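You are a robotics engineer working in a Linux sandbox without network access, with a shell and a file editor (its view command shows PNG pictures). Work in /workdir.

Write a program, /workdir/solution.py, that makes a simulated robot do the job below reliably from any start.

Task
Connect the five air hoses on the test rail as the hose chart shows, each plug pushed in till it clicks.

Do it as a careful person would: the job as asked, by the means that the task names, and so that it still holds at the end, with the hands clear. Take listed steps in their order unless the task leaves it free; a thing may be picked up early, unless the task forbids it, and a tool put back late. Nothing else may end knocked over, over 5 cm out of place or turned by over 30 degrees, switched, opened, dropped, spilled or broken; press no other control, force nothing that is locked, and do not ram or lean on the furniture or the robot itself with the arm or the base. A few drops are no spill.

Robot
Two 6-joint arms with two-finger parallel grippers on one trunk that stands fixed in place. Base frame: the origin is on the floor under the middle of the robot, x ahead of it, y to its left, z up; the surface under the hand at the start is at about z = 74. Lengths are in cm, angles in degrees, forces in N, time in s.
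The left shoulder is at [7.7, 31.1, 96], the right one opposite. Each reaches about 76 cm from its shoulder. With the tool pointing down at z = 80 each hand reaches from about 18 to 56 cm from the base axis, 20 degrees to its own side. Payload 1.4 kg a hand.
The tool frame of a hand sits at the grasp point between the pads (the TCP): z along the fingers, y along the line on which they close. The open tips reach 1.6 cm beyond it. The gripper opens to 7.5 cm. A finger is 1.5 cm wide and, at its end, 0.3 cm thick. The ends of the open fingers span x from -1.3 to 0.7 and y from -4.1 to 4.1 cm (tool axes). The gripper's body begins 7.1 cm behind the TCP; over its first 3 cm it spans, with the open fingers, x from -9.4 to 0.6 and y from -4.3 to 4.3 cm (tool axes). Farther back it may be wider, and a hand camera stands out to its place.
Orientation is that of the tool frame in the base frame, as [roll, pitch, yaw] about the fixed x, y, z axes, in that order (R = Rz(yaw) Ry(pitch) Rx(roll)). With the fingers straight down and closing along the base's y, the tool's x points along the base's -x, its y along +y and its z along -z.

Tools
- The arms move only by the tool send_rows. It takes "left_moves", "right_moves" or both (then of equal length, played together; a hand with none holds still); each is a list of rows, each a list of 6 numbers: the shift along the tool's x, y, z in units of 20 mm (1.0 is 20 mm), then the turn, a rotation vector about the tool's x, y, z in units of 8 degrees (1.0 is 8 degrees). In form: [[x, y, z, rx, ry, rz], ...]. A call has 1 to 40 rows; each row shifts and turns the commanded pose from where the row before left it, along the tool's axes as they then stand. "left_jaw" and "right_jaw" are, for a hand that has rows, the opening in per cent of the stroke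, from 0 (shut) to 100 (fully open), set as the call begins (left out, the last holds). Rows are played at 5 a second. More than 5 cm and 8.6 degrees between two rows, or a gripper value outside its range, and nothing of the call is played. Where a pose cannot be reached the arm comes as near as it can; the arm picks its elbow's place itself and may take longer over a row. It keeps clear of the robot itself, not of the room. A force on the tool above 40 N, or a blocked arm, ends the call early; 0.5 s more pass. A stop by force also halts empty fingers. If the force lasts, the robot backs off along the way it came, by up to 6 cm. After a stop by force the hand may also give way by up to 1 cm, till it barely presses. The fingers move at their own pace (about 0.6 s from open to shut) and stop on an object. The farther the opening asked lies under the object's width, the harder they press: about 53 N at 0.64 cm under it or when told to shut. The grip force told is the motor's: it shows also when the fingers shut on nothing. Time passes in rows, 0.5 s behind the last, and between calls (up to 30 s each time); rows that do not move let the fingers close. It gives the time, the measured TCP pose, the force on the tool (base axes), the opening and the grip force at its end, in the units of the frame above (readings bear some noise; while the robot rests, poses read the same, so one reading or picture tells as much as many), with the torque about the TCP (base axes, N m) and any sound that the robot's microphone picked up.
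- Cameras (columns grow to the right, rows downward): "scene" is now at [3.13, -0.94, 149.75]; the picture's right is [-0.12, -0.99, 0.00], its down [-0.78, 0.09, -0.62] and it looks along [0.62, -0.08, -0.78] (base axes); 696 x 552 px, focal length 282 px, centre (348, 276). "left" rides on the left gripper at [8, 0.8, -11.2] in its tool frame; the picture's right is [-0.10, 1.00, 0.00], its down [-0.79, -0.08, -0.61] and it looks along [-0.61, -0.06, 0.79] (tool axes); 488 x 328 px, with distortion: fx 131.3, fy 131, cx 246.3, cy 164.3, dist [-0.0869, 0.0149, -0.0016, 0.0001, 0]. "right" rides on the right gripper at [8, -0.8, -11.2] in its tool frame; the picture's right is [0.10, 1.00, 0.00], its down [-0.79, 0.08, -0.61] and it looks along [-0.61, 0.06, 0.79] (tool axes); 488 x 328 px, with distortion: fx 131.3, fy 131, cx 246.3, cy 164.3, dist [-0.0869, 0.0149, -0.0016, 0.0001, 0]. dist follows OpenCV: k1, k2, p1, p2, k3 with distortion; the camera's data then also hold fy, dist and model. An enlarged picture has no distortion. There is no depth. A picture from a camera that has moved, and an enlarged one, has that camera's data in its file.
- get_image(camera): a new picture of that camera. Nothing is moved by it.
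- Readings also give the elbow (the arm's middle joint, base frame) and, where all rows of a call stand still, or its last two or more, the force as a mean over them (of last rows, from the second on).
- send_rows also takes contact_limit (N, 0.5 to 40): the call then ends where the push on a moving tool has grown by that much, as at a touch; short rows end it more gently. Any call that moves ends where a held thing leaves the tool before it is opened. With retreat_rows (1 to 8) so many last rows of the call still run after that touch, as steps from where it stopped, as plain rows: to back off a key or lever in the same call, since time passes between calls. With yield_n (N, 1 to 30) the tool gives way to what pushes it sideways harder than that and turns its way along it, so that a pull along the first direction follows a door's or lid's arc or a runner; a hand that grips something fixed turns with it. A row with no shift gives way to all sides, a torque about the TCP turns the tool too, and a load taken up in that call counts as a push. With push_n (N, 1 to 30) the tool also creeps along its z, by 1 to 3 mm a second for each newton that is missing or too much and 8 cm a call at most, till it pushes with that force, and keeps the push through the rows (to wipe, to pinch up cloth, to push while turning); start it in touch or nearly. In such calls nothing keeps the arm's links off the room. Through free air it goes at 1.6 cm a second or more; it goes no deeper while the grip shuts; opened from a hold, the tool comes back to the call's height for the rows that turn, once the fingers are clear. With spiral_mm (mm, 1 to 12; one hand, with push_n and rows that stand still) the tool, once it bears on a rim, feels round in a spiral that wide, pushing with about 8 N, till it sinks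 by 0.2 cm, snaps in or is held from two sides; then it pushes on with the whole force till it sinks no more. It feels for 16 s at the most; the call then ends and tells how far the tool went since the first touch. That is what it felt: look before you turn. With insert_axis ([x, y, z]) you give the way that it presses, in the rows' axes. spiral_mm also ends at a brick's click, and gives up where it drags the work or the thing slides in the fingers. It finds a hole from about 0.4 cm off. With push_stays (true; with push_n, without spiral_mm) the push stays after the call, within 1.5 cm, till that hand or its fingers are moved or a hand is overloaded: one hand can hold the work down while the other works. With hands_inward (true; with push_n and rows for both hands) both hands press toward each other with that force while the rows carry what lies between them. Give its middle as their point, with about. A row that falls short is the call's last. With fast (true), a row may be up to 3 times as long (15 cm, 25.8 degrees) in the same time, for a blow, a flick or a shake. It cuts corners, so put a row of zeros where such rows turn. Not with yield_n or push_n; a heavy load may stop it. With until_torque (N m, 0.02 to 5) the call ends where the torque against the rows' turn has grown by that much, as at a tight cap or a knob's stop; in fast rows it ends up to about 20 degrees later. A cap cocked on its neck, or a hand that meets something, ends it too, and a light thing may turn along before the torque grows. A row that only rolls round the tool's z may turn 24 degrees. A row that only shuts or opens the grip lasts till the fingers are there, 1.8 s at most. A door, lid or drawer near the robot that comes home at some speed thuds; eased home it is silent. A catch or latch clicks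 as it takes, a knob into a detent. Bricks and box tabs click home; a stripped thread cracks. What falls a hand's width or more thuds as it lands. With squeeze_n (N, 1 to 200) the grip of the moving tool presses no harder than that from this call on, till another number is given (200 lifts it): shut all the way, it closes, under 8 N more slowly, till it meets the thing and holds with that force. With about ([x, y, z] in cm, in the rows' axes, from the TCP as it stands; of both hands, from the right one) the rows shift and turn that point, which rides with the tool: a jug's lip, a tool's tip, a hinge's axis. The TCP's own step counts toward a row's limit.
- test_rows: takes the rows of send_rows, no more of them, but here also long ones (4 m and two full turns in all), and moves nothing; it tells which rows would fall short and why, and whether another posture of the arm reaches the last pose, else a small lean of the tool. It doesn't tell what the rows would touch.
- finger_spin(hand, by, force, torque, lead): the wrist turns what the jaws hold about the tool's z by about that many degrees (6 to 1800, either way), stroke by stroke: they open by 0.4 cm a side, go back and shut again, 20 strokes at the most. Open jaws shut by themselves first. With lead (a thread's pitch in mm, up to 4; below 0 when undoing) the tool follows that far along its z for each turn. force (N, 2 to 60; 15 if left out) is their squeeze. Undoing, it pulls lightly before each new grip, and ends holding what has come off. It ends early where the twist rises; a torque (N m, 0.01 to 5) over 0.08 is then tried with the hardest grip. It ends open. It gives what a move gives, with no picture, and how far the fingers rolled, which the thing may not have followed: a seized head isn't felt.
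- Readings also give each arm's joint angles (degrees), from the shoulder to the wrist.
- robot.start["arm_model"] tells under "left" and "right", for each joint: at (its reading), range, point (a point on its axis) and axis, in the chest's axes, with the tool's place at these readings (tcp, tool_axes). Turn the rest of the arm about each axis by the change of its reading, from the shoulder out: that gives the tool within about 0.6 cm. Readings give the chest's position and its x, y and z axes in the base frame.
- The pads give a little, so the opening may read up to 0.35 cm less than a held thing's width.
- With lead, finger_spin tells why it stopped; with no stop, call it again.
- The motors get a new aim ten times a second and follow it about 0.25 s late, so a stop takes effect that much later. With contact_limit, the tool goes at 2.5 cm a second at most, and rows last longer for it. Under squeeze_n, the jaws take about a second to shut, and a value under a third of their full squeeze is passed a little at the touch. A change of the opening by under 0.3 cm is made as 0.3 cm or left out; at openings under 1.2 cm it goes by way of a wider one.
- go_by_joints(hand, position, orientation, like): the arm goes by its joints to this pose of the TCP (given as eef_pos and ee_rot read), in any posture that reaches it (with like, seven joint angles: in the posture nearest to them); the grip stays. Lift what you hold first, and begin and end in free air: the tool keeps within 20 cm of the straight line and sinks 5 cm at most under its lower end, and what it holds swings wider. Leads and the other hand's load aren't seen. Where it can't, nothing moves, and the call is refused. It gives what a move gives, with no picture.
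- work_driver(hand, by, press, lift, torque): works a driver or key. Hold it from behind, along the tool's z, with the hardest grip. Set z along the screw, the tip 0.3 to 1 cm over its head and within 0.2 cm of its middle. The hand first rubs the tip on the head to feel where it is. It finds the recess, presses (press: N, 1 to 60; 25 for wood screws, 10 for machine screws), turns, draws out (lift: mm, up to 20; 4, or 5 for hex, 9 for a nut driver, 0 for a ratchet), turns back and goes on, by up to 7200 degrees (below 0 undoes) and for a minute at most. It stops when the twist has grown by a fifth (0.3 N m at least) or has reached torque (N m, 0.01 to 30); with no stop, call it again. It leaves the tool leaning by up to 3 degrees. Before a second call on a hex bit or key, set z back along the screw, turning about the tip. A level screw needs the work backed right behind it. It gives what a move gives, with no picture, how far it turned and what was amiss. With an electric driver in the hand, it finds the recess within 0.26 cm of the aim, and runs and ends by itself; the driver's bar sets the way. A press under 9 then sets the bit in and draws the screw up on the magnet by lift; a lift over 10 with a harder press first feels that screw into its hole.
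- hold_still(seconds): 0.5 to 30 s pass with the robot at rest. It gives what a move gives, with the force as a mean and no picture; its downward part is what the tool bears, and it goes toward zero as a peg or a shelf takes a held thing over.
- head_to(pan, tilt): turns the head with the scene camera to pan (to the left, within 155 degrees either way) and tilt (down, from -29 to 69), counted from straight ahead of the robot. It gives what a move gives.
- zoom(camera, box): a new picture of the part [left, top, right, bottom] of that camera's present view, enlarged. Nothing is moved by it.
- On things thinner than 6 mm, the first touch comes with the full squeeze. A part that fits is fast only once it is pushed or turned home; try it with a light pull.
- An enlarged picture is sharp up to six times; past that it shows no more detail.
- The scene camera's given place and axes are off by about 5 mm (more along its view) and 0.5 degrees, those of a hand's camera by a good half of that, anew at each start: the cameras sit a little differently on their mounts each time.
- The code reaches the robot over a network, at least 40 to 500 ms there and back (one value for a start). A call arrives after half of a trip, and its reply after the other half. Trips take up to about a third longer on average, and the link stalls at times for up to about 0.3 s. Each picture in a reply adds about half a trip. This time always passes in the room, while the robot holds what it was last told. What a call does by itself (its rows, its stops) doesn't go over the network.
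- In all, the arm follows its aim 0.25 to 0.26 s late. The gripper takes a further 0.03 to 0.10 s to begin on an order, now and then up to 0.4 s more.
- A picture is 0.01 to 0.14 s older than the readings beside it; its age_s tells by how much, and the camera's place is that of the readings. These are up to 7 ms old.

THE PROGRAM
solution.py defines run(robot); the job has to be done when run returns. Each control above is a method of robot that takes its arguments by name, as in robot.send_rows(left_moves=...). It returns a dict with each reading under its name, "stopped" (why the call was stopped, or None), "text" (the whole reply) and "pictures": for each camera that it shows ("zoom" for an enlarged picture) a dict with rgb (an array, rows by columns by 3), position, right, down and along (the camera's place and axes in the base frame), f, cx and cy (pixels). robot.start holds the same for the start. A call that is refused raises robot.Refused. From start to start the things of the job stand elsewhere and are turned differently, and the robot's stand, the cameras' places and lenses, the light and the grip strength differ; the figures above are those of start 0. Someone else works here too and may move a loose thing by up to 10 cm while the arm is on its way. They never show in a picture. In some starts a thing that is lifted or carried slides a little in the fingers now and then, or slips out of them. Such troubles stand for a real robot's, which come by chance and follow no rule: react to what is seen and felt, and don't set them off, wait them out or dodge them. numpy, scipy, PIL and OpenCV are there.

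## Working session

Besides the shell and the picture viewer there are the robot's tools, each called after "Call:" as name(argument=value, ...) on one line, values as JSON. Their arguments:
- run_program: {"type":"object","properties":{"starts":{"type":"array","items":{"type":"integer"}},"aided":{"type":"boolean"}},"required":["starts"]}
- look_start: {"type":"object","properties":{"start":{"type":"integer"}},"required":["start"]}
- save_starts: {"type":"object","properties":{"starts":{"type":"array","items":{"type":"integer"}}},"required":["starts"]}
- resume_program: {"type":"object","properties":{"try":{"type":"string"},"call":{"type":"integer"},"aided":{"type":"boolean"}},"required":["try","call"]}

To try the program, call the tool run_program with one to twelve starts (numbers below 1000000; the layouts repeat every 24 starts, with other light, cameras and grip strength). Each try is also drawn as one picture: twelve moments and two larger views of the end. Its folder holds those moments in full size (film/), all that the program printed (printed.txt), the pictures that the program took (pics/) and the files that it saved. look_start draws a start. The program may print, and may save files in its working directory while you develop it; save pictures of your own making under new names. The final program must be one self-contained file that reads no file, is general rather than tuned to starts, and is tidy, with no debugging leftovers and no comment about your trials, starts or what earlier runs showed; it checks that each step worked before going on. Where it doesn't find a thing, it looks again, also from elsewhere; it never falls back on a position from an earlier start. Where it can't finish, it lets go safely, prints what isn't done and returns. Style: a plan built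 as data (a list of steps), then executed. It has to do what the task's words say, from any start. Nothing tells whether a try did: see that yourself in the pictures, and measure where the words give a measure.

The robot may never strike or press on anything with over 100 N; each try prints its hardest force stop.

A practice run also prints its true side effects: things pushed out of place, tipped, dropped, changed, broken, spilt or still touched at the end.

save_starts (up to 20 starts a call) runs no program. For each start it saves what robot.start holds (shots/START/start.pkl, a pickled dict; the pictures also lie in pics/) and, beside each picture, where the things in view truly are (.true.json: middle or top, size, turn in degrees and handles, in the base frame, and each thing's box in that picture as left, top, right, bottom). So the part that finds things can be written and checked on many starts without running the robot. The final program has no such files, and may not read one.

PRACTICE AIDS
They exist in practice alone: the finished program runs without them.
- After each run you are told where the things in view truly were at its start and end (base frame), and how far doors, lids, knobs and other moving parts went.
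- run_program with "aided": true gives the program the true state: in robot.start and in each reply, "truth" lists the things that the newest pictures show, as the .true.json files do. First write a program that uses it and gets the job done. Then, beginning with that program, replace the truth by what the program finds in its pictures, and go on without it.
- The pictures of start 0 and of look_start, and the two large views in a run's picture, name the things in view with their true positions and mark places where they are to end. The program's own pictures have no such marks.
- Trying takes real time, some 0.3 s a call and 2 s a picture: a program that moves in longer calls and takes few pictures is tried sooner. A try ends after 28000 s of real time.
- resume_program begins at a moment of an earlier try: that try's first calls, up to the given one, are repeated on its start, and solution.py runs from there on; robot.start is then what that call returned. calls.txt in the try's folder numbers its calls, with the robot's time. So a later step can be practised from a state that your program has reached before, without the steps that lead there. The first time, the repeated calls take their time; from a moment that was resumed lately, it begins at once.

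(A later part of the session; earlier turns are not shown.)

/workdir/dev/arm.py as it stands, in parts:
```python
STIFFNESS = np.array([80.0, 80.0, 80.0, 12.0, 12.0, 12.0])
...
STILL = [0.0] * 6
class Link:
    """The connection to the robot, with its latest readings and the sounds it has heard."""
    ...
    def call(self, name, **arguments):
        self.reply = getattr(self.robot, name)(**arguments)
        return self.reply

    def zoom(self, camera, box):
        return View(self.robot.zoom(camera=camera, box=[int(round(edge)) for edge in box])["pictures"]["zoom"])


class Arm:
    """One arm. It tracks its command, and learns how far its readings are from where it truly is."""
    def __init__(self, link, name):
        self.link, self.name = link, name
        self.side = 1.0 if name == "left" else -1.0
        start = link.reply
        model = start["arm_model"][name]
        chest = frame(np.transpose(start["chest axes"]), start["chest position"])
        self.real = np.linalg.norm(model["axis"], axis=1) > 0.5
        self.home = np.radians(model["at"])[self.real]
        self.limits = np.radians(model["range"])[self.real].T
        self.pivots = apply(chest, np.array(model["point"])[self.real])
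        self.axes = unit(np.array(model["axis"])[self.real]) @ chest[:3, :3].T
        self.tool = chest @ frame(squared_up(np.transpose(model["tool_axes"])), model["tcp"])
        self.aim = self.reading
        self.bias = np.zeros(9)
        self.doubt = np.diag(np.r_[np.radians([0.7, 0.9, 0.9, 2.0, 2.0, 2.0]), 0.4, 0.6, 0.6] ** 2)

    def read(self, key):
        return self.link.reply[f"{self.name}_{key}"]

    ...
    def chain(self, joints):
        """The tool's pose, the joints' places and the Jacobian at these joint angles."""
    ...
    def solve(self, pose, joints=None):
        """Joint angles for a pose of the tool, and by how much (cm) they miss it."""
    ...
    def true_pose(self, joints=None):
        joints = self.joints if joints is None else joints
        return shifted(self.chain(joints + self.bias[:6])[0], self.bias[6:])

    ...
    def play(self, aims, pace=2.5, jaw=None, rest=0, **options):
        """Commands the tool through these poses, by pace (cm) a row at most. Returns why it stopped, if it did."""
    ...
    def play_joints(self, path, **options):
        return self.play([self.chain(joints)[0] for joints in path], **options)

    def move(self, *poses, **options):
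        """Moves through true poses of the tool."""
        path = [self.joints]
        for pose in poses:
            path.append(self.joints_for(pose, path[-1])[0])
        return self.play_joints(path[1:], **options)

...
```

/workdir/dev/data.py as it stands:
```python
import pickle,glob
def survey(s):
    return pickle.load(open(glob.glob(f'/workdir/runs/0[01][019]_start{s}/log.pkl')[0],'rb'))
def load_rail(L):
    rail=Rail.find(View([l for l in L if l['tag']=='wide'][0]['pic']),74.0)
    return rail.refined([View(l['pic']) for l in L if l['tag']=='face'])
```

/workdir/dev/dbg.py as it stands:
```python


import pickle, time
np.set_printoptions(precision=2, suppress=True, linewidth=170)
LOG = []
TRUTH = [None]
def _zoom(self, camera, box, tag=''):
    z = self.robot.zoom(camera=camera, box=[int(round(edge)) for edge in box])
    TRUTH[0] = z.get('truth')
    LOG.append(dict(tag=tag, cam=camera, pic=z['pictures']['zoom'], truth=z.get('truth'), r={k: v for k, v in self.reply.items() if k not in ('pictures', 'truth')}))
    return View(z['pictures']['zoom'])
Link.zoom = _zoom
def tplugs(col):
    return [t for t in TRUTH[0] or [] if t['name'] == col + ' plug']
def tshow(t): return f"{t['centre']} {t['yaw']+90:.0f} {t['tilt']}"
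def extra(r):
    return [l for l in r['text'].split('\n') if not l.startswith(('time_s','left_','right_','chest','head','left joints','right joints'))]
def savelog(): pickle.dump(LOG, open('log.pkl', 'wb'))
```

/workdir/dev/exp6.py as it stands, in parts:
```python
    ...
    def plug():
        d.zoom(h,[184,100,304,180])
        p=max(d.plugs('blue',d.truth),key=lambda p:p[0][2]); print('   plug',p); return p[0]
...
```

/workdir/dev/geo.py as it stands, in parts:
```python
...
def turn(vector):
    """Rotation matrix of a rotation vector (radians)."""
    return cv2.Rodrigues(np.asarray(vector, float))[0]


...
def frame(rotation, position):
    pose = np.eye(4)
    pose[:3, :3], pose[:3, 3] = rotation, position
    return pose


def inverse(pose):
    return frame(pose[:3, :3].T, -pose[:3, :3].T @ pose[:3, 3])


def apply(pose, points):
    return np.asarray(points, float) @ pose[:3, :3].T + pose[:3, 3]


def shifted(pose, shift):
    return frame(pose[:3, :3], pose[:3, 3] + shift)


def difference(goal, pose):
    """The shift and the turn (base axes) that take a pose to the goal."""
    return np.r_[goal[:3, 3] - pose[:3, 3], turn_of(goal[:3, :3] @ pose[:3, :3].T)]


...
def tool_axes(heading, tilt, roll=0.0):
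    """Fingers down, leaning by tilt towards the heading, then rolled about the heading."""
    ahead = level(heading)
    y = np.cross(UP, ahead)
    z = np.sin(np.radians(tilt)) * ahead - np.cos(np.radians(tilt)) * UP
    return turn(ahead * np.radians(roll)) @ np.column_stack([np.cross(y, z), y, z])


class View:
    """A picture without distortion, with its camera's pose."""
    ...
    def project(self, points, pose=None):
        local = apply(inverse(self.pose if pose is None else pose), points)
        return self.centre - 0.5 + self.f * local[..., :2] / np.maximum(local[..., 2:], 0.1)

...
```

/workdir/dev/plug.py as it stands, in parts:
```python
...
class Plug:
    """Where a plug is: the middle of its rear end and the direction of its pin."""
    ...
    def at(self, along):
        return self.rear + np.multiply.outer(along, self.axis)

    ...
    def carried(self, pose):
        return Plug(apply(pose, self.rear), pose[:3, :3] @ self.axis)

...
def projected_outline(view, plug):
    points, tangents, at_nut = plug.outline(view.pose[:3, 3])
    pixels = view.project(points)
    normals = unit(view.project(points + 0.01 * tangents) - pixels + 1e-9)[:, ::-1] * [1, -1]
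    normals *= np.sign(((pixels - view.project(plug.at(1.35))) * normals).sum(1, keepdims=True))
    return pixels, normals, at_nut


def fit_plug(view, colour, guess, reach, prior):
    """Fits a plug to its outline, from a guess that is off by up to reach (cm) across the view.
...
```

Call:
run_program(starts=[3], aided=true)

```text
start 3: the program ran to its end; ended at 111 s after 68 calls; force stops 0; side effects: none; picture: runs/016_start3/film.png
truly, at the start (base frame, cm): red air hose middle [43.9, -29.7, 74.5]; red plug middle [37.7, -22.7, 74.8], turned 17.0 degrees; red plug middle [45.0, -20.4, 74.8], turned 17.0 degrees; yellow air hose middle [75.6, 38.0, 74.5]; yellow plug middle [77.2, 28.7, 74.8], turned 166.0 degrees; yellow plug middle [69.8, 30.5, 74.8], turned 166.0 degrees; green air hose middle [52.4, 38.9, 74.5]; green plug middle [52.3, 29.5, 74.8], turned 155.0 degrees; green plug middle [45.3, 32.7, 74.8], turned 156.0 degrees; white air hose middle [55.8, -37.7, 74.5]; white plug middle [49.6, -30.6, 74.8], turned 17.0 degrees; white plug middle [56.8, -28.4, 74.8], turned 17.0 degrees; blue air hose middle [34.0, 0.9, 74.5]; blue plug middle [43.4, 1.2, 74.8], turned -112.0 degrees; blue plug middle [40.6, -5.8, 74.8], turned -112.0 degrees
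truly, at the end (base frame, cm): red air hose middle [43.9, -29.7, 74.5]; red plug middle [37.7, -22.7, 74.8], turned 17.0 degrees; red plug middle [45.0, -20.4, 74.8], turned 17.0 degrees; yellow air hose middle [75.6, 38.0, 74.5]; yellow plug middle [77.2, 28.7, 74.8], turned 166.0 degrees; yellow plug middle [69.8, 30.5, 74.8], turned 166.0 degrees; green air hose middle [52.4, 38.9, 74.5]; green plug middle [52.3, 29.5, 74.8], turned 155.0 degrees; green plug middle [45.3, 32.7, 74.8], turned 156.0 degrees; white air hose middle [55.8, -37.7, 74.5]; white plug middle [49.6, -30.6, 74.8], turned 17.0 degrees; blue air hose middle [38.5, -16.2, 75.7]; blue plug middle [45.7, -8.3, 74.8], turned -65.0 degrees; blue plug middle [47.4, -21.2, 78.4], turned -94.0 degrees; hose chart middle [77.6, -0.8, 87.3], turned -98.0 degrees
p -2.7 [46.5, -21.3, 78.0] 0 83 [0.2, 0.3, -0.5] ['stops so far: 1', 'stopped in row 4 (right hand): the arm was blocked; the commanded pose is now the measured one']
F 19 q0.88 n19 s0.60 tip [42.55 -0.49  0.18] hd 0.7 p -0.5 [47.4, -21.3, 78.7] 0 85 [1.2, 0.3, -3.0] ['stops so far: 2', 'stopped in row 18 (right hand): the arm was blocked; the commanded pose is now the measured one']
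F 24 q0.90 n18 s0.61 tip [42.56 -0.51  0.18] hd 0.6 p -0.6 [47.5, -21.3, 78.7] 0 85 [-0.2, -0.2, -2.3] ['stops so far: 3', 'stopped in row 20 (right hand): the arm was blocked; the commanded pose is now the measured one']
relax q0.88 n18 s0.66 tip [42.56 -0.45  0.16] hd 0.7 p -1.4 [47.5, -21.3, 78.7] 0 85 [1.4, 0.2, -0.5] ['stops so far: 3']
pick [40.4, -8.5, 74.8] 45 90
down [ 0.71 -0.1   0.12] [-5.8, -3.2, 12.4]
  surprise [ 0.01 -0.2  -0.17] [-0.7   0.1   0.17]
held q0.79 n37 s1.15 tip [27.61  1.22  0.44] hd 0.6 p 5.2 [45.9, -6.4, 78.7] -1 92 [-4.7, -4.5, 0.7] ['stops so far: 3']
  surprise [ 0.05 -0.18 -0.07] [-0.15  0.16 -0.28]
out 1.0 q0.88 n37 s1.09 tip [27.41  0.46 -0.3 ] hd -0.8 p 1.3 [46.6, -6.2, 78.1] -1 88 [1.7, 0.8, -1.4] ['stops so far: 3']
out 0.4 q0.92 n35 s1.09 tip [27.24  0.19 -0.24] hd -0.1 p 0.7 [46.8, -6.0, 78.2] 0 87 [-1.0, -1.3, -1.1] ['stops so far: 3']
in q0.90 n33 s1.16 tip [27.18  0.25 -0.77] hd 0.1 p -2.2 [46.8, -6.0, 77.8] 1 85 [-0.1, 0.9, -0.4] ['stops so far: 3']
F 5 q0.85 n33 s1.14 tip [27.19  0.24 -0.75] hd -0.0 p -1.8 [46.8, -6.0, 77.8] 1 85 [-5.7, 0.1, -1.1] ['stops so far: 3']
F 9 q0.88 n33 s1.16 tip [27.19  0.25 -0.75] hd 0.1 p -2.2 [46.8, -6.0, 77.8] 1 85 [-10.3, -1.5, -1.8] ['stops so far: 3']
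F 12 q0.92 n33 s1.12 tip [27.18  0.23 -0.73] hd 0.2 p -2.0 [46.8, -6.0, 77.8] 2 85 [-11.3, 0.0, -1.6] ['stops so far: 3']
F 15 q0.90 n32 s1.19 tip [27.18  0.27 -0.72] hd 0.3 p -2.3 [46.8, -6.0, 77.8] 2 85 [-17.8, -2.6, -2.3] ['stops so far: 3']
  surprise [ 0.4  -0.22  0.13] [-0.01 -0.34 -0.79]
F 19 q0.96 n35 s0.63 tip [27.75  0.7  -1.06] hd -0.2 p -4.4 [46.5, -6.5, 77.5] 2 84 [-2.1, -0.3, -0.5] ['stops so far: 4', 'stopped in row 4 (right hand): the arm was blocked; the commanded pose is now the measured one']
F 24 q0.98 n36 s0.56 tip [28.12  0.4  -0.51] hd -0.9 p -2.9 [46.7, -6.9, 78.1] 1 85 [-2.6, -1.8, 1.6] ['stops so far: 5', 'stopped in row 19 (right hand): the arm was blocked; the commanded pose is now the measured one']
relax q0.85 n36 s1.10 tip [28.08  0.21 -0.46] hd -0.7 p -1.7 [46.8, -6.9, 78.1] 1 85 [-1.9, -0.9, 0.4] ['stops so far: 5']
```

```bash
cd /workdir; head -20 runs/016_start3/printed.txt | cut -c1-200; cat > dev/show.py <<'EOF'
exec(open('/workdir/dev/geo.py').read()+open('/workdir/dev/rail.py').read()+open('/workdir/dev/plug.py').read()+open('/workdir/dev/data.py').read())
import time,sys
np.set_printoptions(precision=2,suppress=True,linewidth=160)
def load(run): return pickle.load(open(f'/workdir/runs/{run}/log.pkl','rb'))
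def tool_of(l):
    r,h=l['r'],l['cam']; return frame(Rotation.from_euler('xyz',r[h+'_ee_rot'],degrees=True).as_matrix(),r[h+'_eef_pos'])
def draw(view,plug,k=2,half=60,dots=True):
    c=view.project(plug.at(1.35)); x0,y0=(c-half).astype(int)
    M=np.array([[k,0,-k*x0+(k-1)/2],[0,k,-k*y0+(k-1)/2]],float)
    im=cv2.warpAffine(np.clip(255*(view.rgb/255)**0.7,0,255).astype(np.uint8),M,(int(2*half*k),int(2*half*k)),flags=cv2.INTER_CUBIC)
    if dots:
        for p in projected_outline(view,plug)[0]: cv2.circle(im,tuple(np.round(M@[*p,1]).astype(int)),1,(255,0,255),-1)
        cv2.circle(im,tuple(np.round(M@[*view.project(plug.tip),1]).astype(int)),3,(0,255,0),1)
    return im
def grid(ims,cols,out='/workdir/pics/a.png'):
    H=max(i.shape[0] for i in ims); W=max(i.shape[1] for i in ims); n=-(-len(ims)//cols)
    o=np.zeros((n*H,cols*W,3),np.uint8)
    for k,i in enumerate(ims): o[k//cols*H:k//cols*H+i.shape[0],k%cols*W:k%cols*W+i.shape[1]]=np.clip(i,0,255)
    cv2.imwrite(out,o[...,::-1])
EOF
cd dev; python - <<'EOF'
exec(open('show.py').read())
L=load('016_start3'); ims=[]
for i in (2,3,4,7,13,16,17,20):
    l=L[i]; v=View(l['pic']); tool=tool_of(l)
    g=Plug([0,0,0],[-np.cos(np.radians(40)),0,np.sin(np.radians(40))]); g.rear=np.array([0,0,0.98])-1.3*g.axis; g=g.carried(tool)
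    p,q=fit_plug(v,'blue',g,0.9,lambda p:np.r_[(p.at(1.35)-g.at(1.35))/0.8])
    print(i,l['tag'],q,p.carried(inverse(tool)).rear,p.carried(inverse(tool)).axis)
    ims.append(draw(v,p,3,50))
grid(ims,4)
EOF
```

```text
  surprise [ 0.59 -0.95 -0.21] [ 0.02 -1.11  2.25]
[-0.37 -0.06  0.24 -2.02 -1.   -2.66] [ 0.07 -1.12 -0.44]
pick [40.6, -5.8, 74.8] -22 90
down [-0.04  0.22  0.04] [-2.6, -1.3, 6.0]
  surprise [0.04 0.29 0.12] [ 0.53 -0.78  0.45]
held q0.94 n19 s0.66 tip [42.07  2.17  0.27] hd 0.4 p 4.4 [44.7, -20.8, 78.7] 0 90 [-3.9, 0.3, 0.9] 
out 1.0 q0.88 n20 s0.63 tip [42.65  1.25 -0.11] hd -0.2 p -0.1 [45.6, -21.4, 78.4] -1 85 [-0.2, 0.4, -1.5] 
out 0.4 q0.94 n19 s0.65 tip [42.61  0.67 -0.08] hd 0.0 p 0.0 [46.2, -21.3, 78.4] 0 85 [-1.3, -0.5, -0.6] 
in q0.90 n18 s0.65 tip [42.67  0.06 -0.35] hd -0.1 p -0.6 [46.8, -21.4, 78.2] 0 84 [-1.0, 0.0, 0.0] 
  surprise [-0.14  0.16 -0.07] [-0.02  0.25  0.27]
F 5 q0.92 n18 s0.68 tip [42.64  0.08 -0.33] hd 0.2 p -0.7 [46.8, -21.4, 78.2] 0 84 [-5.4, -1.7, -1.0] 
F 9 q0.94 n18 s0.66 tip [42.64  0.06 -0.31] hd 0.1 p -0.3 [46.8, -21.4, 78.2] 0 84 [-8.0, -0.2, -0.6] 
F 12 q0.90 n18 s0.63 tip [42.63  0.03 -0.32] hd 0.3 p -0.2 [46.8, -21.4, 78.2] 0 84 [-11.8, -1.4, -2.5] 
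  surprise [ 0.3  -0.07  0.15] [ 0.02 -0.51 -0.16]
F 15 q0.88 n19 s0.30 tip [42.59  0.41 -0.58] hd 0.3 p -2.7 [46.5, -21.3, 78.0] 0 83 [0.2, 0.3, -0.5] ['stops so far: 1', 'stopped in row 4 (right hand): the arm was blocked; the commanded pose is now 
F 19 q0.88 n19 s0.60 tip [42.55 -0.49  0.18] hd 0.7 p -0.5 [47.4, -21.3, 78.7] 0 85 [1.2, 0.3, -3.0] ['stops so far: 2', 'stopped in row 18 (right hand): the arm was blocked; the commanded pose is now
F 24 q0.90 n18 s0.61 tip [42.56 -0.51  0.18] hd 0.6 p -0.6 [47.5, -21.3, 78.7] 0 85 [-0.2, -0.2, -2.3] ['stops so far: 3', 'stopped in row 20 (right hand): the arm was blocked; the commanded pose is n
relax q0.88 n18 s0.66 tip [42.56 -0.45  0.16] hd 0.7 p -1.4 [47.5, -21.3, 78.7] 0 85 [1.4, 0.2, -0.5] ['stops so far: 3']
pick [40.4, -8.5, 74.8] 45 90
down [ 0.71 -0.1   0.12] [-5.8, -3.2, 12.4]
2 lying blue 0.0625 [0.39 0.42 0.65] [-0.73 -0.68 -0.11]
3 lying blue 0.7083333333333334 [1.63 0.4  0.95] [-0.79  0.    0.62]
4 held blue 0.9375 [ 1.17 -0.12  0.48] [-0.8  0.   0.6]
7 held blue 0.9166666666666666 [ 1.1  -0.02  0.44] [-0.82 -0.01  0.57]
13 held blue 0.9166666666666666 [ 1.06 -0.05  0.4 ] [-0.8   0.03  0.6 ]
16 lying blue 0.0 [1.17 0.54 0.8 ] [-0.91 -0.39  0.15]
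17 lying blue 0.8125 [2.2  0.29 0.78] [-0.79  0.01  0.62]
20 held blue 0.9166666666666666 [ 1.41 -0.06  0.09] [-0.8   0.04  0.6 ]
```

View /workdir/pics/a.png

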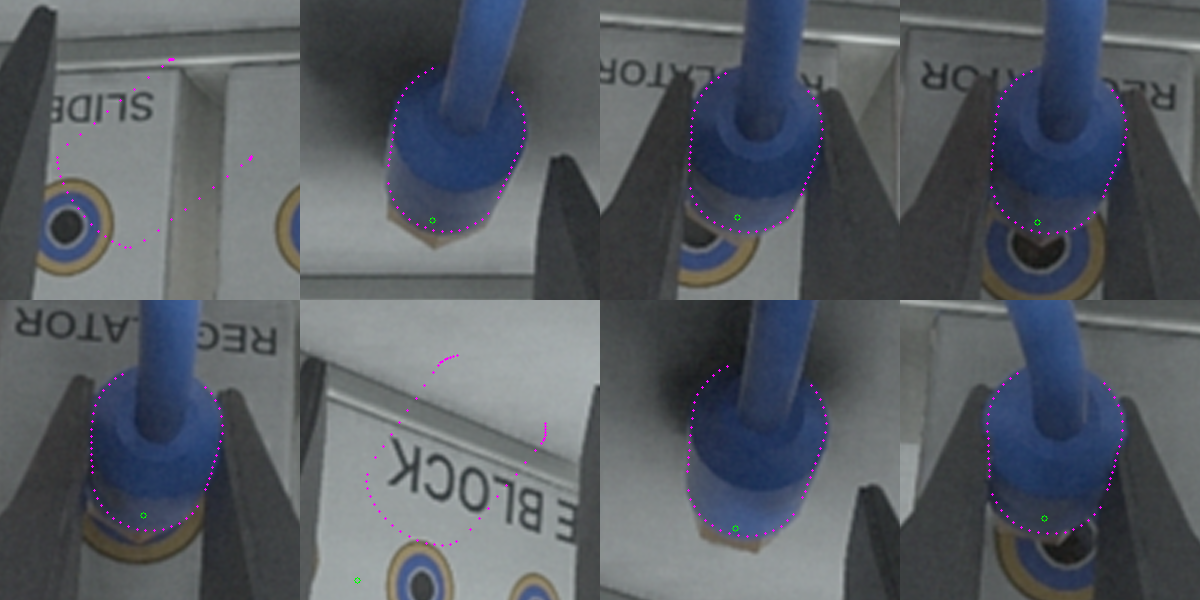

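```bash
cd /workdir; cat runs/016_start3/calls.txt | sed -n '30,38p' | tr '\n' ';'; cat > dev/exp9.py <<'EOF'

def run(robot):
    link=Link(robot); arm=Arm(link,'left')
    link.call('head_to',pan=0,tilt=55)
    def shot(X,w):
        full=View(robot.get_image(camera='left')['pictures']['left'])
        c=full.project(np.array(X,float)); c=np.clip(c,[w,w*.672],[488-w,328-w*.672]); link.zoom('left',[c[0]-w,c[1]-w*.672,c[0]+w,c[1]+w*.672])
    arm.move(frame(tool_axes(-40,30),[40,20,92]),frame(tool_axes(-80,45),[44,2,86]),jaw=100)
    shot([49,-21,80],50); shot([49,-12,80],90)
    savelog()
EOF
dev/mk.sh geo.py rail.py plug.py arm.py data.py dbg.py exp9.py; cd dev; python - <<'EOF'
exec(open('show.py').read())
L=survey(3); grid([View(l['pic']).rgb[60:420] for l in L if l['tag']=='face'][::2],2)
EOF
```

```text
30 48.9 s zoom;31 54.5 s send_rows;32 54.7 s zoom;33 56.0 s send_rows;34 56.2 s zoom;35 58.2 s send_rows;36 60.1 s send_rows;37 60.5 s zoom;38 63.4 s send_rows;
```

View /workdir/pics/a.png

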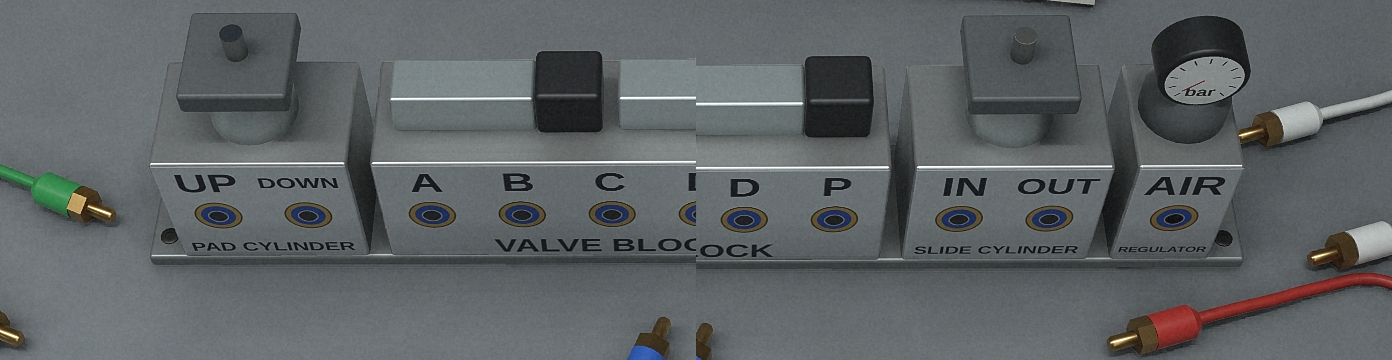

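```bash
cd /workdir
cat > dev/exp11.py <<'EOF'

def run(robot):
    link=Link(robot); arm=Arm(link,'right'); h='right'
    tip=np.array([-2.4,0,2.95]); X=np.array([1.,0,0])
    p0=arm.reading; t0=apply(p0,tip)
    def show(tag):
        e=difference(arm.aim,arm.reading)
        print(tag,'tip',apply(arm.reading,tip)-t0,'rot',np.degrees(difference(arm.reading,p0)[3:]),'lead %.1f %.1f'%(np.linalg.norm(e[:3]),np.degrees(np.linalg.norm(e[3:]))),arm.read('contact_force'),extra(link.reply)[1:])
    Q=turn([0,-np.radians(4),0]); g=frame(Q,t0-Q@t0+[0.3,0,0])@p0
    goal=arm.solve(g,arm.joints)[0]
    J=arm.chain(goal)[2]; lever=g[:3,:3]@tip
    def lean(F): return goal+J.T@np.r_[F*X,np.cross(lever,F*X)]/100/STIFFNESS
    for F in (0,6,12,14,15,16,17,18,20):
        s=arm.play_joints([lean(F)],pace=1.5); show(F)
        if s: break
    arm.play_joints([lean(12)],pace=1.5); show(12)
    for N in (20,30):
        ax=arm.aim[:3,:3].T@X
        try:
            link.call('send_rows',right_moves=[STILL]*10,push_n=N,insert_axis=ax.tolist()); show(f'push {N}')
        except Exception as e: print(e)
        link.zoom(h,[164,100,324,208]); print([tshow(t) for t in tplugs('blue')])
        if 'click' in link.reply['text']: break
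    savelog()
EOF
dev/mk.sh geo.py rail.py plug.py arm.py data.py dbg.py exp11.py
```

```text
(no output)
```

Call:
resume_program(try="016_start3", call=34, aided=true)

```text
start 3: the program ran to its end; ended at 69 s after 8 calls; force stops 1, the hardest at 40 N; side effects: ar blue hose b is still touched; picture: runs/017_start3/film.png
truly, at the start (base frame, cm): red air hose middle [43.9, -29.7, 74.5]; red plug middle [37.7, -22.7, 74.8], turned 17.0 degrees; red plug middle [45.0, -20.4, 74.8], turned 17.0 degrees; yellow air hose middle [75.6, 38.0, 74.5]; yellow plug middle [77.2, 28.7, 74.8], turned 166.0 degrees; yellow plug middle [69.8, 30.5, 74.8], turned 166.0 degrees; green air hose middle [52.4, 38.9, 74.5]; green plug middle [52.3, 29.5, 74.8], turned 155.0 degrees; green plug middle [45.3, 32.7, 74.8], turned 156.0 degrees; white air hose middle [55.8, -37.7, 74.5]; white plug middle [49.6, -30.6, 74.8], turned 17.0 degrees; white plug middle [56.8, -28.4, 74.8], turned 17.0 degrees; blue air hose middle [34.0, 0.9, 74.5]; blue plug middle [43.4, 1.2, 74.8], turned -112.0 degrees; blue plug middle [40.6, -5.8, 74.8], turned -112.0 degrees
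truly, at the end (base frame, cm): red air hose middle [43.9, -29.7, 74.5]; red plug middle [37.7, -22.7, 74.8], turned 17.0 degrees; red plug middle [45.0, -20.4, 74.8], turned 17.0 degrees; yellow air hose middle [75.6, 38.0, 74.5]; yellow plug middle [77.2, 28.7, 74.8], turned 166.0 degrees; yellow plug middle [69.8, 30.5, 74.8], turned 166.0 degrees; green air hose middle [52.4, 38.9, 74.5]; green plug middle [52.3, 29.5, 74.8], turned 155.0 degrees; green plug middle [45.3, 32.7, 74.8], turned 156.0 degrees; white air hose middle [55.8, -37.7, 74.5]; white plug middle [49.6, -30.6, 74.8], turned 17.0 degrees; white plug middle [56.8, -28.4, 74.8], turned 17.0 degrees; blue air hose middle [36.9, -18.6, 76.0]; blue plug middle [40.4, -8.5, 74.8], turned -44.0 degrees; blue plug middle [47.5, -21.3, 78.5], turned -90.0 degrees; hose chart middle [77.6, -0.8, 87.3], turned -98.0 degrees
0 tip [ 0.03  0.06 -0.03] rot [ 0.27 -3.02 -0.01] lead 0.3 1.0 [-0.4, 1.1, 4.0] []
6 tip [ 0.22 -0.05  0.05] rot [ 0.32 -3.42 -0.25] lead 4.6 9.3 [-6.9, -0.6, 0.1] []
12 tip [ 0.09  0.04 -0.06] rot [ 0.34 -3.22  0.05] lead 0.0 0.0 [1.0, 0.9, -0.6] ['stopped in row 4 (right hand): the arm was blocked; the commanded pose is now the measured one']
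12 tip [ 0.08  0.04 -0.07] rot [ 0.25 -3.31  0.09] lead 0.0 0.0 [-0.1, 0.6, -1.0] ['stopped in row 7 (right hand): the arm was blocked; the commanded pose is now the measured one']
push 20 tip [ 0.38 -0.08 -0.78] rot [-0.71  4.33  0.77] lead 0.5 7.7 [-18.9, -0.7, 13.4] []
['[40.4, -8.5, 74.8] 46 90', '[47.7, -21.3, 78.4] 1 92']
push 30 tip [ 0.03 -0.01 -0.83] rot [-0.6   7.33  0.39] lead 0.2 10.7 [1.4, 0.6, -1.5] ['stopped in row 4 (right hand): the force on the tool passed its limit at 40 N (the readings are from after the stop); the commanded pose is now the measured one']
['[40.4, -8.5, 74.8] 46 90', '[47.5, -21.3, 78.5] 0 91']
```

```bash
cd /workdir/dev; python - <<'EOF'
exec(open('show.py').read())
keys=set(); lines=set()
import re
for run in ('014_start3','016_start3','017_start3'):
    for l in load(run):
        keys|=set(l['r'].keys())
        for t in l['r']['text'].split('\n'): lines.add(re.sub(r'[-\d.]+','#',t)[:90])
print(keys); print(*[l for l in lines if not l.startswith(('left_','right_'))],sep='\n')
EOF
grep -il "click\|sound\|heard" ../runs/01[4-7]*/*.txt; cat > exp11.py <<'EOF'

def run(robot):
    link=Link(robot); arm=Arm(link,'right'); h='right'
    tip=np.array([-2.4,0,2.95]); X=np.array([1.,0,0])
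    p0=arm.reading; t0=apply(p0,tip)
    def show(tag):
        e=difference(arm.aim,arm.reading)
        print(tag,'tip',apply(arm.reading,tip)-t0,'rot',np.degrees(difference(arm.reading,p0)[3:]),'lead %.1f %.1f'%(np.linalg.norm(e[:3]),np.degrees(np.linalg.norm(e[3:]))),arm.read('contact_force'),extra(link.reply))
    Q=turn([0,-np.radians(4),0]); g=frame(Q,t0-Q@t0)@p0
    goal=arm.solve(g,arm.joints)[0]
    J=arm.chain(goal)[2]; lever=g[:3,:3]@tip
    def lean(F): return goal+J.T@np.r_[F*X,np.cross(lever,F*X)]/100/STIFFNESS
    for F in (0,-2,-4,-6,-8,-10):
        s=arm.play_joints([lean(F)],pace=1.0,rest=2); show(F)
        if s or apply(arm.reading,tip)[0]-t0[0]<-1.5: break
    link.zoom(h,[164,100,324,208]); print([tshow(t) for t in tplugs('blue')])
EOF
./mk.sh geo.py rail.py plug.py arm.py data.py dbg.py exp11.py
```

```text
{'right_elbow', 'left_elbow', 'left_contact_force', 'left_joint angles', "right joints allow a turn about the tool's z of", 'stopped in row 40 (left hand)', 'right_contact_force', 'left_opening', 'left_ee_rot', 'right_eef_pos', 'stopped', 'stopped in row 19 (right hand)', 'right_ee_rot', '6.00 times; it has an f, cx and cy of its own', 'stopped in row 10 (left hand)', "left joints allow a turn about the tool's z of", 'right_opening', 'left_mean force', 'stopped in row 20 (right hand)', 'head pan, tilt', 'chest position', 'right_gripper_force', 'stopped in row 18 (right hand)', 'stopped in row 4 (right hand)', 'time_s', 'right_wrist_torque', 'chest axes', 'stops so far', 'text', 'right_mean force', 'left_gripper_force', 'left_wrist_torque', 'right_joint angles', 'arm_model', 'left_eef_pos'}
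chest axes: [[#, #, #], [#, #, #], [#, #, #]]
stopped in row # (right hand): the arm was blocked; the commanded pose is now the measured
left joints allow a turn about the tool's z of: [#, #]
time_s: #
head pan, tilt: [#, #]
right joints allow a turn about the tool's z of: [#, #]
# times; it has an f, cx and cy of its own
stops so far: #
stopped in row # (left hand): the arm was blocked; the commanded pose is now the measured 
stopped in row # (right hand): the force on the tool passed its limit at # N (the readings
chest position: [#, #, #]
stops so far: #, the hardest at # N
```

Call:
resume_program(try="016_start3", call=34, aided=true)

```text
start 3: the program ran to its end; ended at 66 s after 7 calls; force stops 0; side effects: ar blue hose b is still touched; picture: runs/018_start3/film.png
truly, at the start (base frame, cm): red air hose middle [43.9, -29.7, 74.5]; red plug middle [37.7, -22.7, 74.8], turned 17.0 degrees; red plug middle [45.0, -20.4, 74.8], turned 17.0 degrees; yellow air hose middle [75.6, 38.0, 74.5]; yellow plug middle [77.2, 28.7, 74.8], turned 166.0 degrees; yellow plug middle [69.8, 30.5, 74.8], turned 166.0 degrees; green air hose middle [52.4, 38.9, 74.5]; green plug middle [52.3, 29.5, 74.8], turned 155.0 degrees; green plug middle [45.3, 32.7, 74.8], turned 156.0 degrees; white air hose middle [55.8, -37.7, 74.5]; white plug middle [49.6, -30.6, 74.8], turned 17.0 degrees; white plug middle [56.8, -28.4, 74.8], turned 17.0 degrees; blue air hose middle [34.0, 0.9, 74.5]; blue plug middle [43.4, 1.2, 74.8], turned -112.0 degrees; blue plug middle [40.6, -5.8, 74.8], turned -112.0 degrees
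truly, at the end (base frame, cm): red air hose middle [43.9, -29.7, 74.5]; red plug middle [37.7, -22.7, 74.8], turned 17.0 degrees; red plug middle [45.0, -20.4, 74.8], turned 17.0 degrees; yellow air hose middle [75.6, 38.0, 74.5]; yellow plug middle [77.2, 28.7, 74.8], turned 166.0 degrees; yellow plug middle [69.8, 30.5, 74.8], turned 166.0 degrees; green air hose middle [52.4, 38.9, 74.5]; green plug middle [52.3, 29.5, 74.8], turned 155.0 degrees; green plug middle [45.3, 32.7, 74.8], turned 156.0 degrees; white air hose middle [55.8, -37.7, 74.5]; white plug middle [49.6, -30.6, 74.8], turned 17.0 degrees; white plug middle [56.8, -28.4, 74.8], turned 17.0 degrees; blue air hose middle [36.7, -18.5, 76.1]; blue plug middle [40.3, -8.5, 74.8], turned -44.0 degrees; blue plug middle [47.3, -21.3, 78.5], turned -90.0 degrees; hose chart middle [77.6, -0.8, 87.3], turned -98.0 degrees
0 tip [-0.01  0.13 -0.07] rot [ 0.47 -3.83  0.07] lead 0.1 0.5 [-0.4, -0.7, 1.0] ['stops so far: 3']
-2 tip [-0.06  0.16 -0.1 ] rot [ 0.39 -3.82  0.11] lead 1.5 2.8 [1.5, 0.2, 0.6] ['stops so far: 3']
-4 tip [-0.09  0.07 -0.11] rot [ 0.39 -3.82  0.11] lead 2.9 5.7 [3.9, 1.2, 1.1] ['stops so far: 3']
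-6 tip [-0.16  0.22 -0.18] rot [ 0.31 -3.82  0.25] lead 4.4 8.6 [2.4, -0.5, 2.0] ['stops so far: 3']
-8 tip [-0.26  0.24 -0.21] rot [ 0.32 -3.72  0.35] lead 5.8 11.5 [5.0, 0.8, 2.2] ['stops so far: 3']
-10 tip [-0.47  0.23 -0.32] rot [ 0.19 -3.31  0.43] lead 7.0 13.9 [6.1, 0.6, 3.1] ['stops so far: 3']
['[40.3, -8.5, 74.8] 46 90', '[47.3, -21.3, 78.5] 0 89']
```

```bash
cd /workdir/dev; cat > exp11.py <<'EOF'

def run(robot):
    link=Link(robot); arm=Arm(link,'right'); h='right'
    tip=np.array([-2.4,0,2.95]); X=np.array([1.,0,0])
    p0=arm.reading; t0=apply(p0,tip)
    def show(tag):
        link.zoom(h,[204,110,284,164])
        print(tag,'tip',apply(arm.reading,tip)-t0,arm.read('contact_force')[0],[tshow(t) for t in tplugs('blue') if t['centre'][2]>76],[e[:40] for e in extra(link.reply)[1:]])
    Q=turn([0,-np.radians(4),0]); g=frame(Q,t0-Q@t0)@p0
    goal=arm.solve(g,arm.joints)[0]
    J=arm.chain(goal)[2]; lever=g[:3,:3]@tip
    def lean(F): return goal+J.T@np.r_[F*X,np.cross(lever,F*X)]/100/STIFFNESS
    arm.play_joints([lean(10),lean(22),lean(22),lean(22),lean(0)],pace=1.5); show('22')
    for F in (-6,-9,-11,-13,-15,-18,-22):
        s=arm.play_joints([lean(F),lean(F),lean(F),lean(0)],pace=1.5); show(F)
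        if s or apply(arm.reading,tip)[0]-t0[0]<-0.35: break
    for F in (3,5,7,8,9,10,11):
        s=arm.play_joints([lean(F)],pace=1.0,rest=2); show(F)
    arm.play_joints([lean(18),lean(18),lean(18),lean(0)],pace=1.5); show('18')
EOF
./mk.sh geo.py rail.py plug.py arm.py data.py dbg.py exp11.py
```

```text
(no output)
```

Call:
resume_program(try="016_start3", call=34, aided=true)

```text
start 3: the program ran to its end; ended at 95 s after 26 calls; force stops 0; side effects: ar blue hose b is still touched; picture: runs/019_start3/film.png
truly, at the start (base frame, cm): red air hose middle [43.9, -29.7, 74.5]; red plug middle [37.7, -22.7, 74.8], turned 17.0 degrees; red plug middle [45.0, -20.4, 74.8], turned 17.0 degrees; yellow air hose middle [75.6, 38.0, 74.5]; yellow plug middle [77.2, 28.7, 74.8], turned 166.0 degrees; yellow plug middle [69.8, 30.5, 74.8], turned 166.0 degrees; green air hose middle [52.4, 38.9, 74.5]; green plug middle [52.3, 29.5, 74.8], turned 155.0 degrees; green plug middle [45.3, 32.7, 74.8], turned 156.0 degrees; white air hose middle [55.8, -37.7, 74.5]; white plug middle [49.6, -30.6, 74.8], turned 17.0 degrees; white plug middle [56.8, -28.4, 74.8], turned 17.0 degrees; blue air hose middle [34.0, 0.9, 74.5]; blue plug middle [43.4, 1.2, 74.8], turned -112.0 degrees; blue plug middle [40.6, -5.8, 74.8], turned -112.0 degrees
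truly, at the end (base frame, cm): red air hose middle [43.9, -29.7, 74.5]; red plug middle [37.7, -22.7, 74.8], turned 17.0 degrees; red plug middle [45.0, -20.4, 74.8], turned 18.0 degrees; yellow air hose middle [75.6, 38.0, 74.5]; yellow plug middle [77.2, 28.7, 74.8], turned 166.0 degrees; yellow plug middle [69.8, 30.5, 74.8], turned 166.0 degrees; green air hose middle [52.4, 38.9, 74.5]; green plug middle [52.3, 29.5, 74.8], turned 155.0 degrees; green plug middle [45.3, 32.7, 74.8], turned 156.0 degrees; white air hose middle [55.8, -37.7, 74.5]; white plug middle [49.6, -30.6, 74.8], turned 17.0 degrees; white plug middle [56.8, -28.4, 74.8], turned 17.0 degrees; blue air hose middle [37.1, -18.6, 75.8]; blue plug middle [41.9, -9.7, 74.8], turned -55.0 degrees; blue plug middle [47.5, -21.3, 78.4], turned -90.0 degrees; hose chart middle [77.6, -0.8, 87.3], turned -98.0 degrees
22 tip [ 0.18  0.15 -0.06] 0.8 ['[47.6, -21.3, 78.6] 0 89'] []
-6 tip [ 0.19 -0.03 -0.07] -0.7 ['[47.6, -21.3, 78.5] 0 89'] []
-9 tip [ 0.09 -0.03 -0.05] -4.1 ['[47.5, -21.3, 78.5] 0 89'] []
-11 tip [-0.13 -0.   -0.07] -3.5 ['[47.3, -21.3, 78.5] 0 89'] []
-13 tip [-0.59 -0.14 -0.58] -2.9 ['[46.8, -21.4, 78.2] 0 93'] []
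3 tip [-0.51 -0.17 -0.53] -4.2 ['[46.8, -21.4, 78.2] 0 93'] []
5 tip [-0.47 -0.16 -0.49] -6.4 ['[46.8, -21.4, 78.2] 0 93'] []
7 tip [-0.41 -0.18 -0.45] -7.3 ['[46.8, -21.4, 78.2] 0 93'] []
8 tip [-0.1  -0.06 -0.26] -6.7 ['[47.1, -21.3, 78.4] 0 94'] []
9 tip [-0.06 -0.07 -0.24] -8.4 ['[47.1, -21.3, 78.4] 0 94'] []
10 tip [-0.06 -0.06 -0.21] -8.6 ['[47.1, -21.3, 78.4] 0 94'] []
11 tip [-0.02 -0.07 -0.19] -10.4 ['[47.2, -21.3, 78.4] 0 94'] []
18 tip [ 0.08  0.08 -0.34] 3.3 ['[47.5, -21.3, 78.4] 0 94'] []
```

```bash
cd /workdir/dev
cat > exp11.py <<'EOF'

def run(robot):
    link=Link(robot); arm=Arm(link,'right'); h='right'
    tip=np.array([-2.4,0,2.95]); X=np.array([1.,0,0])
    p0=arm.reading; t0=apply(p0,tip)
    def show(tag):
        link.zoom(h,[204,110,284,164])
        print(tag,'tip',apply(arm.reading,tip)-t0,arm.read('contact_force'),[tshow(t) for t in tplugs('blue') if t['centre'][2]>76],[e[:140] for e in extra(link.reply)[1:]])
    Q=turn([0,-np.radians(4),0]); g=frame(Q,t0-Q@t0+[0.2,0,0])@p0
    goal=arm.solve(g,arm.joints)[0]
    J=arm.chain(goal)[2]; lever=g[:3,:3]@tip
    def lean(F): return goal+J.T@np.r_[F*X,np.cross(lever,F*X)]/100/STIFFNESS
    for top in (26,32,38):
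        Fs=list(np.linspace(0,top,8))
        s=arm.play_joints([lean(F) for F in Fs[1:]+[top]*6+Fs[::-1]],pace=4.5); show(top)
    left=Arm(link,'left')
    left.move(frame(tool_axes(-40,30),[40,20,92]),frame(tool_axes(-80,45),[44,-2,86]),jaw=100)
    arm.play([],jaw=36,rest=3)
    arm.move(shifted(arm.true_pose(),[-1.5,0,3]),shifted(arm.true_pose(),[-8,-8,12]))
    left.move(frame(tool_axes(-75,40),[46,-12,84]))
    full=View(robot.get_image(camera='left')['pictures']['left'])
    c=full.project(np.array([48.5,-21.3,78.4])); w=41; link.zoom('left',[c[0]-w,c[1]-w*.672,c[0]+w,c[1]+w*.672])
EOF
./mk.sh geo.py rail.py plug.py arm.py data.py dbg.py exp11.py
```

```text
(no output)
```

Call:
resume_program(try="016_start3", call=34, aided=true)

```text
start 3: the program crashed; ended at 68 s after 6 calls; force stops 0; side effects: ar blue hose b is still touched; picture: runs/020_start3/film.png
truly, at the start (base frame, cm): red air hose middle [43.9, -29.7, 74.5]; red plug middle [37.7, -22.7, 74.8], turned 17.0 degrees; red plug middle [45.0, -20.4, 74.8], turned 17.0 degrees; yellow air hose middle [75.6, 38.0, 74.5]; yellow plug middle [77.2, 28.7, 74.8], turned 166.0 degrees; yellow plug middle [69.8, 30.5, 74.8], turned 166.0 degrees; green air hose middle [52.4, 38.9, 74.5]; green plug middle [52.3, 29.5, 74.8], turned 155.0 degrees; green plug middle [45.3, 32.7, 74.8], turned 156.0 degrees; white air hose middle [55.8, -37.7, 74.5]; white plug middle [49.6, -30.6, 74.8], turned 17.0 degrees; white plug middle [56.8, -28.4, 74.8], turned 17.0 degrees; blue air hose middle [34.0, 0.9, 74.5]; blue plug middle [43.4, 1.2, 74.8], turned -112.0 degrees; blue plug middle [40.6, -5.8, 74.8], turned -112.0 degrees
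truly, at the end (base frame, cm): red air hose middle [43.9, -29.7, 74.5]; red plug middle [37.7, -22.7, 74.8], turned 17.0 degrees; red plug middle [45.0, -20.4, 74.8], turned 17.0 degrees; yellow air hose middle [75.6, 38.0, 74.5]; yellow plug middle [77.2, 28.7, 74.8], turned 166.0 degrees; yellow plug middle [69.8, 30.5, 74.8], turned 166.0 degrees; green air hose middle [52.4, 38.9, 74.5]; green plug middle [52.3, 29.5, 74.8], turned 155.0 degrees; green plug middle [45.3, 32.7, 74.8], turned 156.0 degrees; white air hose middle [55.8, -37.7, 74.5]; white plug middle [49.6, -30.6, 74.8], turned 17.0 degrees; white plug middle [56.8, -28.4, 74.8], turned 17.0 degrees; blue air hose middle [37.0, -18.6, 76.4]; blue plug middle [40.4, -8.5, 74.8], turned -43.0 degrees; blue plug middle [47.8, -21.3, 78.6], turned -90.0 degrees; hose chart middle [77.6, -0.8, 87.3], turned -98.0 degrees
26 tip [ 0.27  0.11 -0.06] [0.3, -0.3, 2.7] ['[47.7, -21.3, 78.6] 0 88'] []
32 tip [ 0.37 -0.01  0.02] [-3.0, -0.4, -5.3] ['[47.8, -21.3, 78.6] 0 87'] ['stopped in row 9 (right hand): the arm was blocked; the commanded pose is now the measured one']
38 tip [0.38 0.04 0.18] [-4.7, -1.0, 0.8] ['[47.8, -21.3, 78.6] 0 86'] ['stopped in row 9 (right hand): the arm was blocked; the commanded pose is now the measured one']
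Traceback (most recent call last):
  File "solution.py", line 600, in run
    left=Arm(link,'left')
  File "solution.py", line 457, in __init__
    model = start["arm_model"][name]
            ~~~~~^^^^^^^^^^^^^
KeyError: 'arm_model'
```

```bash
cd /workdir/dev; sed -i 's/        start = link.reply$/        start = link.robot.start/' arm.py; cat > exp11.py <<'EOF'

def run(robot):
    link=Link(robot); arm=Arm(link,'right'); h='right'
    tip=np.array([-2.4,0,2.95]); X=np.array([1.,0,0])
    p0=arm.reading; t0=apply(p0,tip)
    def show(tag):
        link.zoom(h,[204,110,284,164])
        print(tag,'tip',apply(arm.reading,tip)-t0,arm.read('contact_force'),[tshow(t) for t in tplugs('blue') if t['centre'][2]>76],[e[:140] for e in extra(link.reply)[1:]])
    Q=turn([0,-np.radians(4),0]); g=frame(Q,t0-Q@t0+[0.2,0,-0.1])@p0
    goal=arm.solve(g,arm.joints)[0]
    J=arm.chain(goal)[2]; lever=g[:3,:3]@tip
    def lean(F,side=(0,0,0),M=(0,0,0)):
        f=F*X+side; return goal+J.T@np.r_[f,np.cross(lever,f)+M]/100/STIFFNESS
    up=[lean(F) for F in (7,14,20)]
    for k in range(2):
        arm.play_joints(up+[lean(20)]*20+up[::-1]+[goal],pace=4.5); show('hold20')
    for k in range(2):
        arm.play_joints(up+[lean(20,(0,3*np.cos(a),4*np.sin(a))) for a in np.arange(20)*np.pi/3]+up[::-1]+[goal],pace=4.5); show('wig20')
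    up=[lean(F) for F in (7,14,20,26)]
    for k in range(2):
        arm.play_joints(up+[lean(26,(0,3*np.cos(a),4*np.sin(a))) for a in np.arange(20)*np.pi/3]+up[::-1]+[goal],pace=4.5); show('wig26')
    left=Arm(link,'left')
    left.move(frame(tool_axes(-40,30),[40,20,92]),frame(tool_axes(-80,45),[44,-2,86]),jaw=100)
    arm.play([],jaw=36,rest=3); show('open')
    link.call('hold_still',seconds=10); show('wait')
    arm.move(shifted(arm.true_pose(),[-1.5,0,3]),shifted(arm.true_pose(),[-8,-8,12]))
    left.move(frame(tool_axes(-75,40),[46,-12,84]))
    full=View(robot.get_image(camera='left')['pictures']['left'])
    c=full.project(np.array([48.5,-21.3,78.4])); w=41; link.zoom('left',[c[0]-w,c[1]-w*.672,c[0]+w,c[1]+w*.672])
EOF
./mk.sh geo.py rail.py plug.py arm.py data.py dbg.py exp11.py
```

```text
(no output)
```

Call:
resume_program(try="016_start3", call=34, aided=true)

```text
start 3: the program ran to its end; ended at 128 s after 21 calls; force stops 0; side effects: none; picture: runs/021_start3/film.png
truly, at the start (base frame, cm): red air hose middle [43.9, -29.7, 74.5]; red plug middle [37.7, -22.7, 74.8], turned 17.0 degrees; red plug middle [45.0, -20.4, 74.8], turned 17.0 degrees; yellow air hose middle [75.6, 38.0, 74.5]; yellow plug middle [77.2, 28.7, 74.8], turned 166.0 degrees; yellow plug middle [69.8, 30.5, 74.8], turned 166.0 degrees; green air hose middle [52.4, 38.9, 74.5]; green plug middle [52.3, 29.5, 74.8], turned 155.0 degrees; green plug middle [45.3, 32.7, 74.8], turned 156.0 degrees; white air hose middle [55.8, -37.7, 74.5]; white plug middle [49.6, -30.6, 74.8], turned 17.0 degrees; white plug middle [56.8, -28.4, 74.8], turned 17.0 degrees; blue air hose middle [34.0, 0.9, 74.5]; blue plug middle [43.4, 1.2, 74.8], turned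 -112.0 degrees; blue plug middle [40.6, -5.8, 74.8], turned -112.0 degrees
truly, at the end (base frame, cm): red air hose middle [43.9, -29.7, 74.5]; red plug middle [37.7, -22.7, 74.8], turned 17.0 degrees; red plug middle [45.0, -20.4, 74.8], turned 17.0 degrees; yellow air hose middle [75.6, 38.0, 74.5]; yellow plug middle [77.2, 28.7, 74.8], turned 166.0 degrees; yellow plug middle [69.8, 30.5, 74.8], turned 166.0 degrees; green air hose middle [52.4, 38.9, 74.5]; white air hose middle [55.8, -37.7, 74.5]; white plug middle [49.6, -30.6, 74.8], turned 17.0 degrees; white plug middle [56.8, -28.4, 74.8], turned 17.0 degrees; blue air hose middle [37.0, -18.6, 76.1]; blue plug middle [40.4, -8.5, 74.8], turned -43.0 degrees; blue plug middle [47.8, -21.3, 78.5], turned -90.0 degrees; hose chart middle [77.6, -0.8, 87.3], turned -98.0 degrees
hold20 tip [ 0.18  0.06 -0.07] [-1.6, 0.8, 5.8] ['[47.6, -21.3, 78.6] 0 88'] []
hold20 tip [ 0.2   0.06 -0.06] [-2.8, -0.2, 3.0] ['[47.6, -21.3, 78.6] 0 88'] []
wig20 tip [ 0.26  0.04 -0.08] [-4.4, -1.7, 3.2] ['[47.7, -21.3, 78.5] 0 89'] []
wig20 tip [ 0.3  -0.02 -0.07] [-2.4, 0.4, 1.4] ['[47.7, -21.3, 78.5] 0 89'] []
wig26 tip [ 0.32 -0.   -0.05] [0.2, 0.6, 0.9] ['[47.7, -21.3, 78.6] 0 88'] []
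wig26 tip [ 0.35  0.01 -0.06] [1.6, 1.6, 1.9] ['[47.8, -21.3, 78.6] 0 88'] []
open tip [ 0.42 -0.01  0.07] [2.8, 0.7, -0.4] ['[47.8, -21.3, 78.5] 0 89'] []
wait tip [ 0.38 -0.03  0.05] [1.7, 0.8, -0.9] ['[47.8, -21.3, 78.5] 0 89'] []
```

```bash
cd /workdir; python - <<'EOF'
import cv2,glob,numpy as np
i=cv2.imread(sorted(glob.glob('runs/021_start3/pics/*zoom.png'))[-1])
cv2.imwrite('pics/a.png',cv2.resize((255*(i[::-1,::-1]/255)**0.6).astype(np.uint8),None,fx=1.6,fy=1.6,interpolation=cv2.INTER_CUBIC))
EOF
```

```text
(no output)
```

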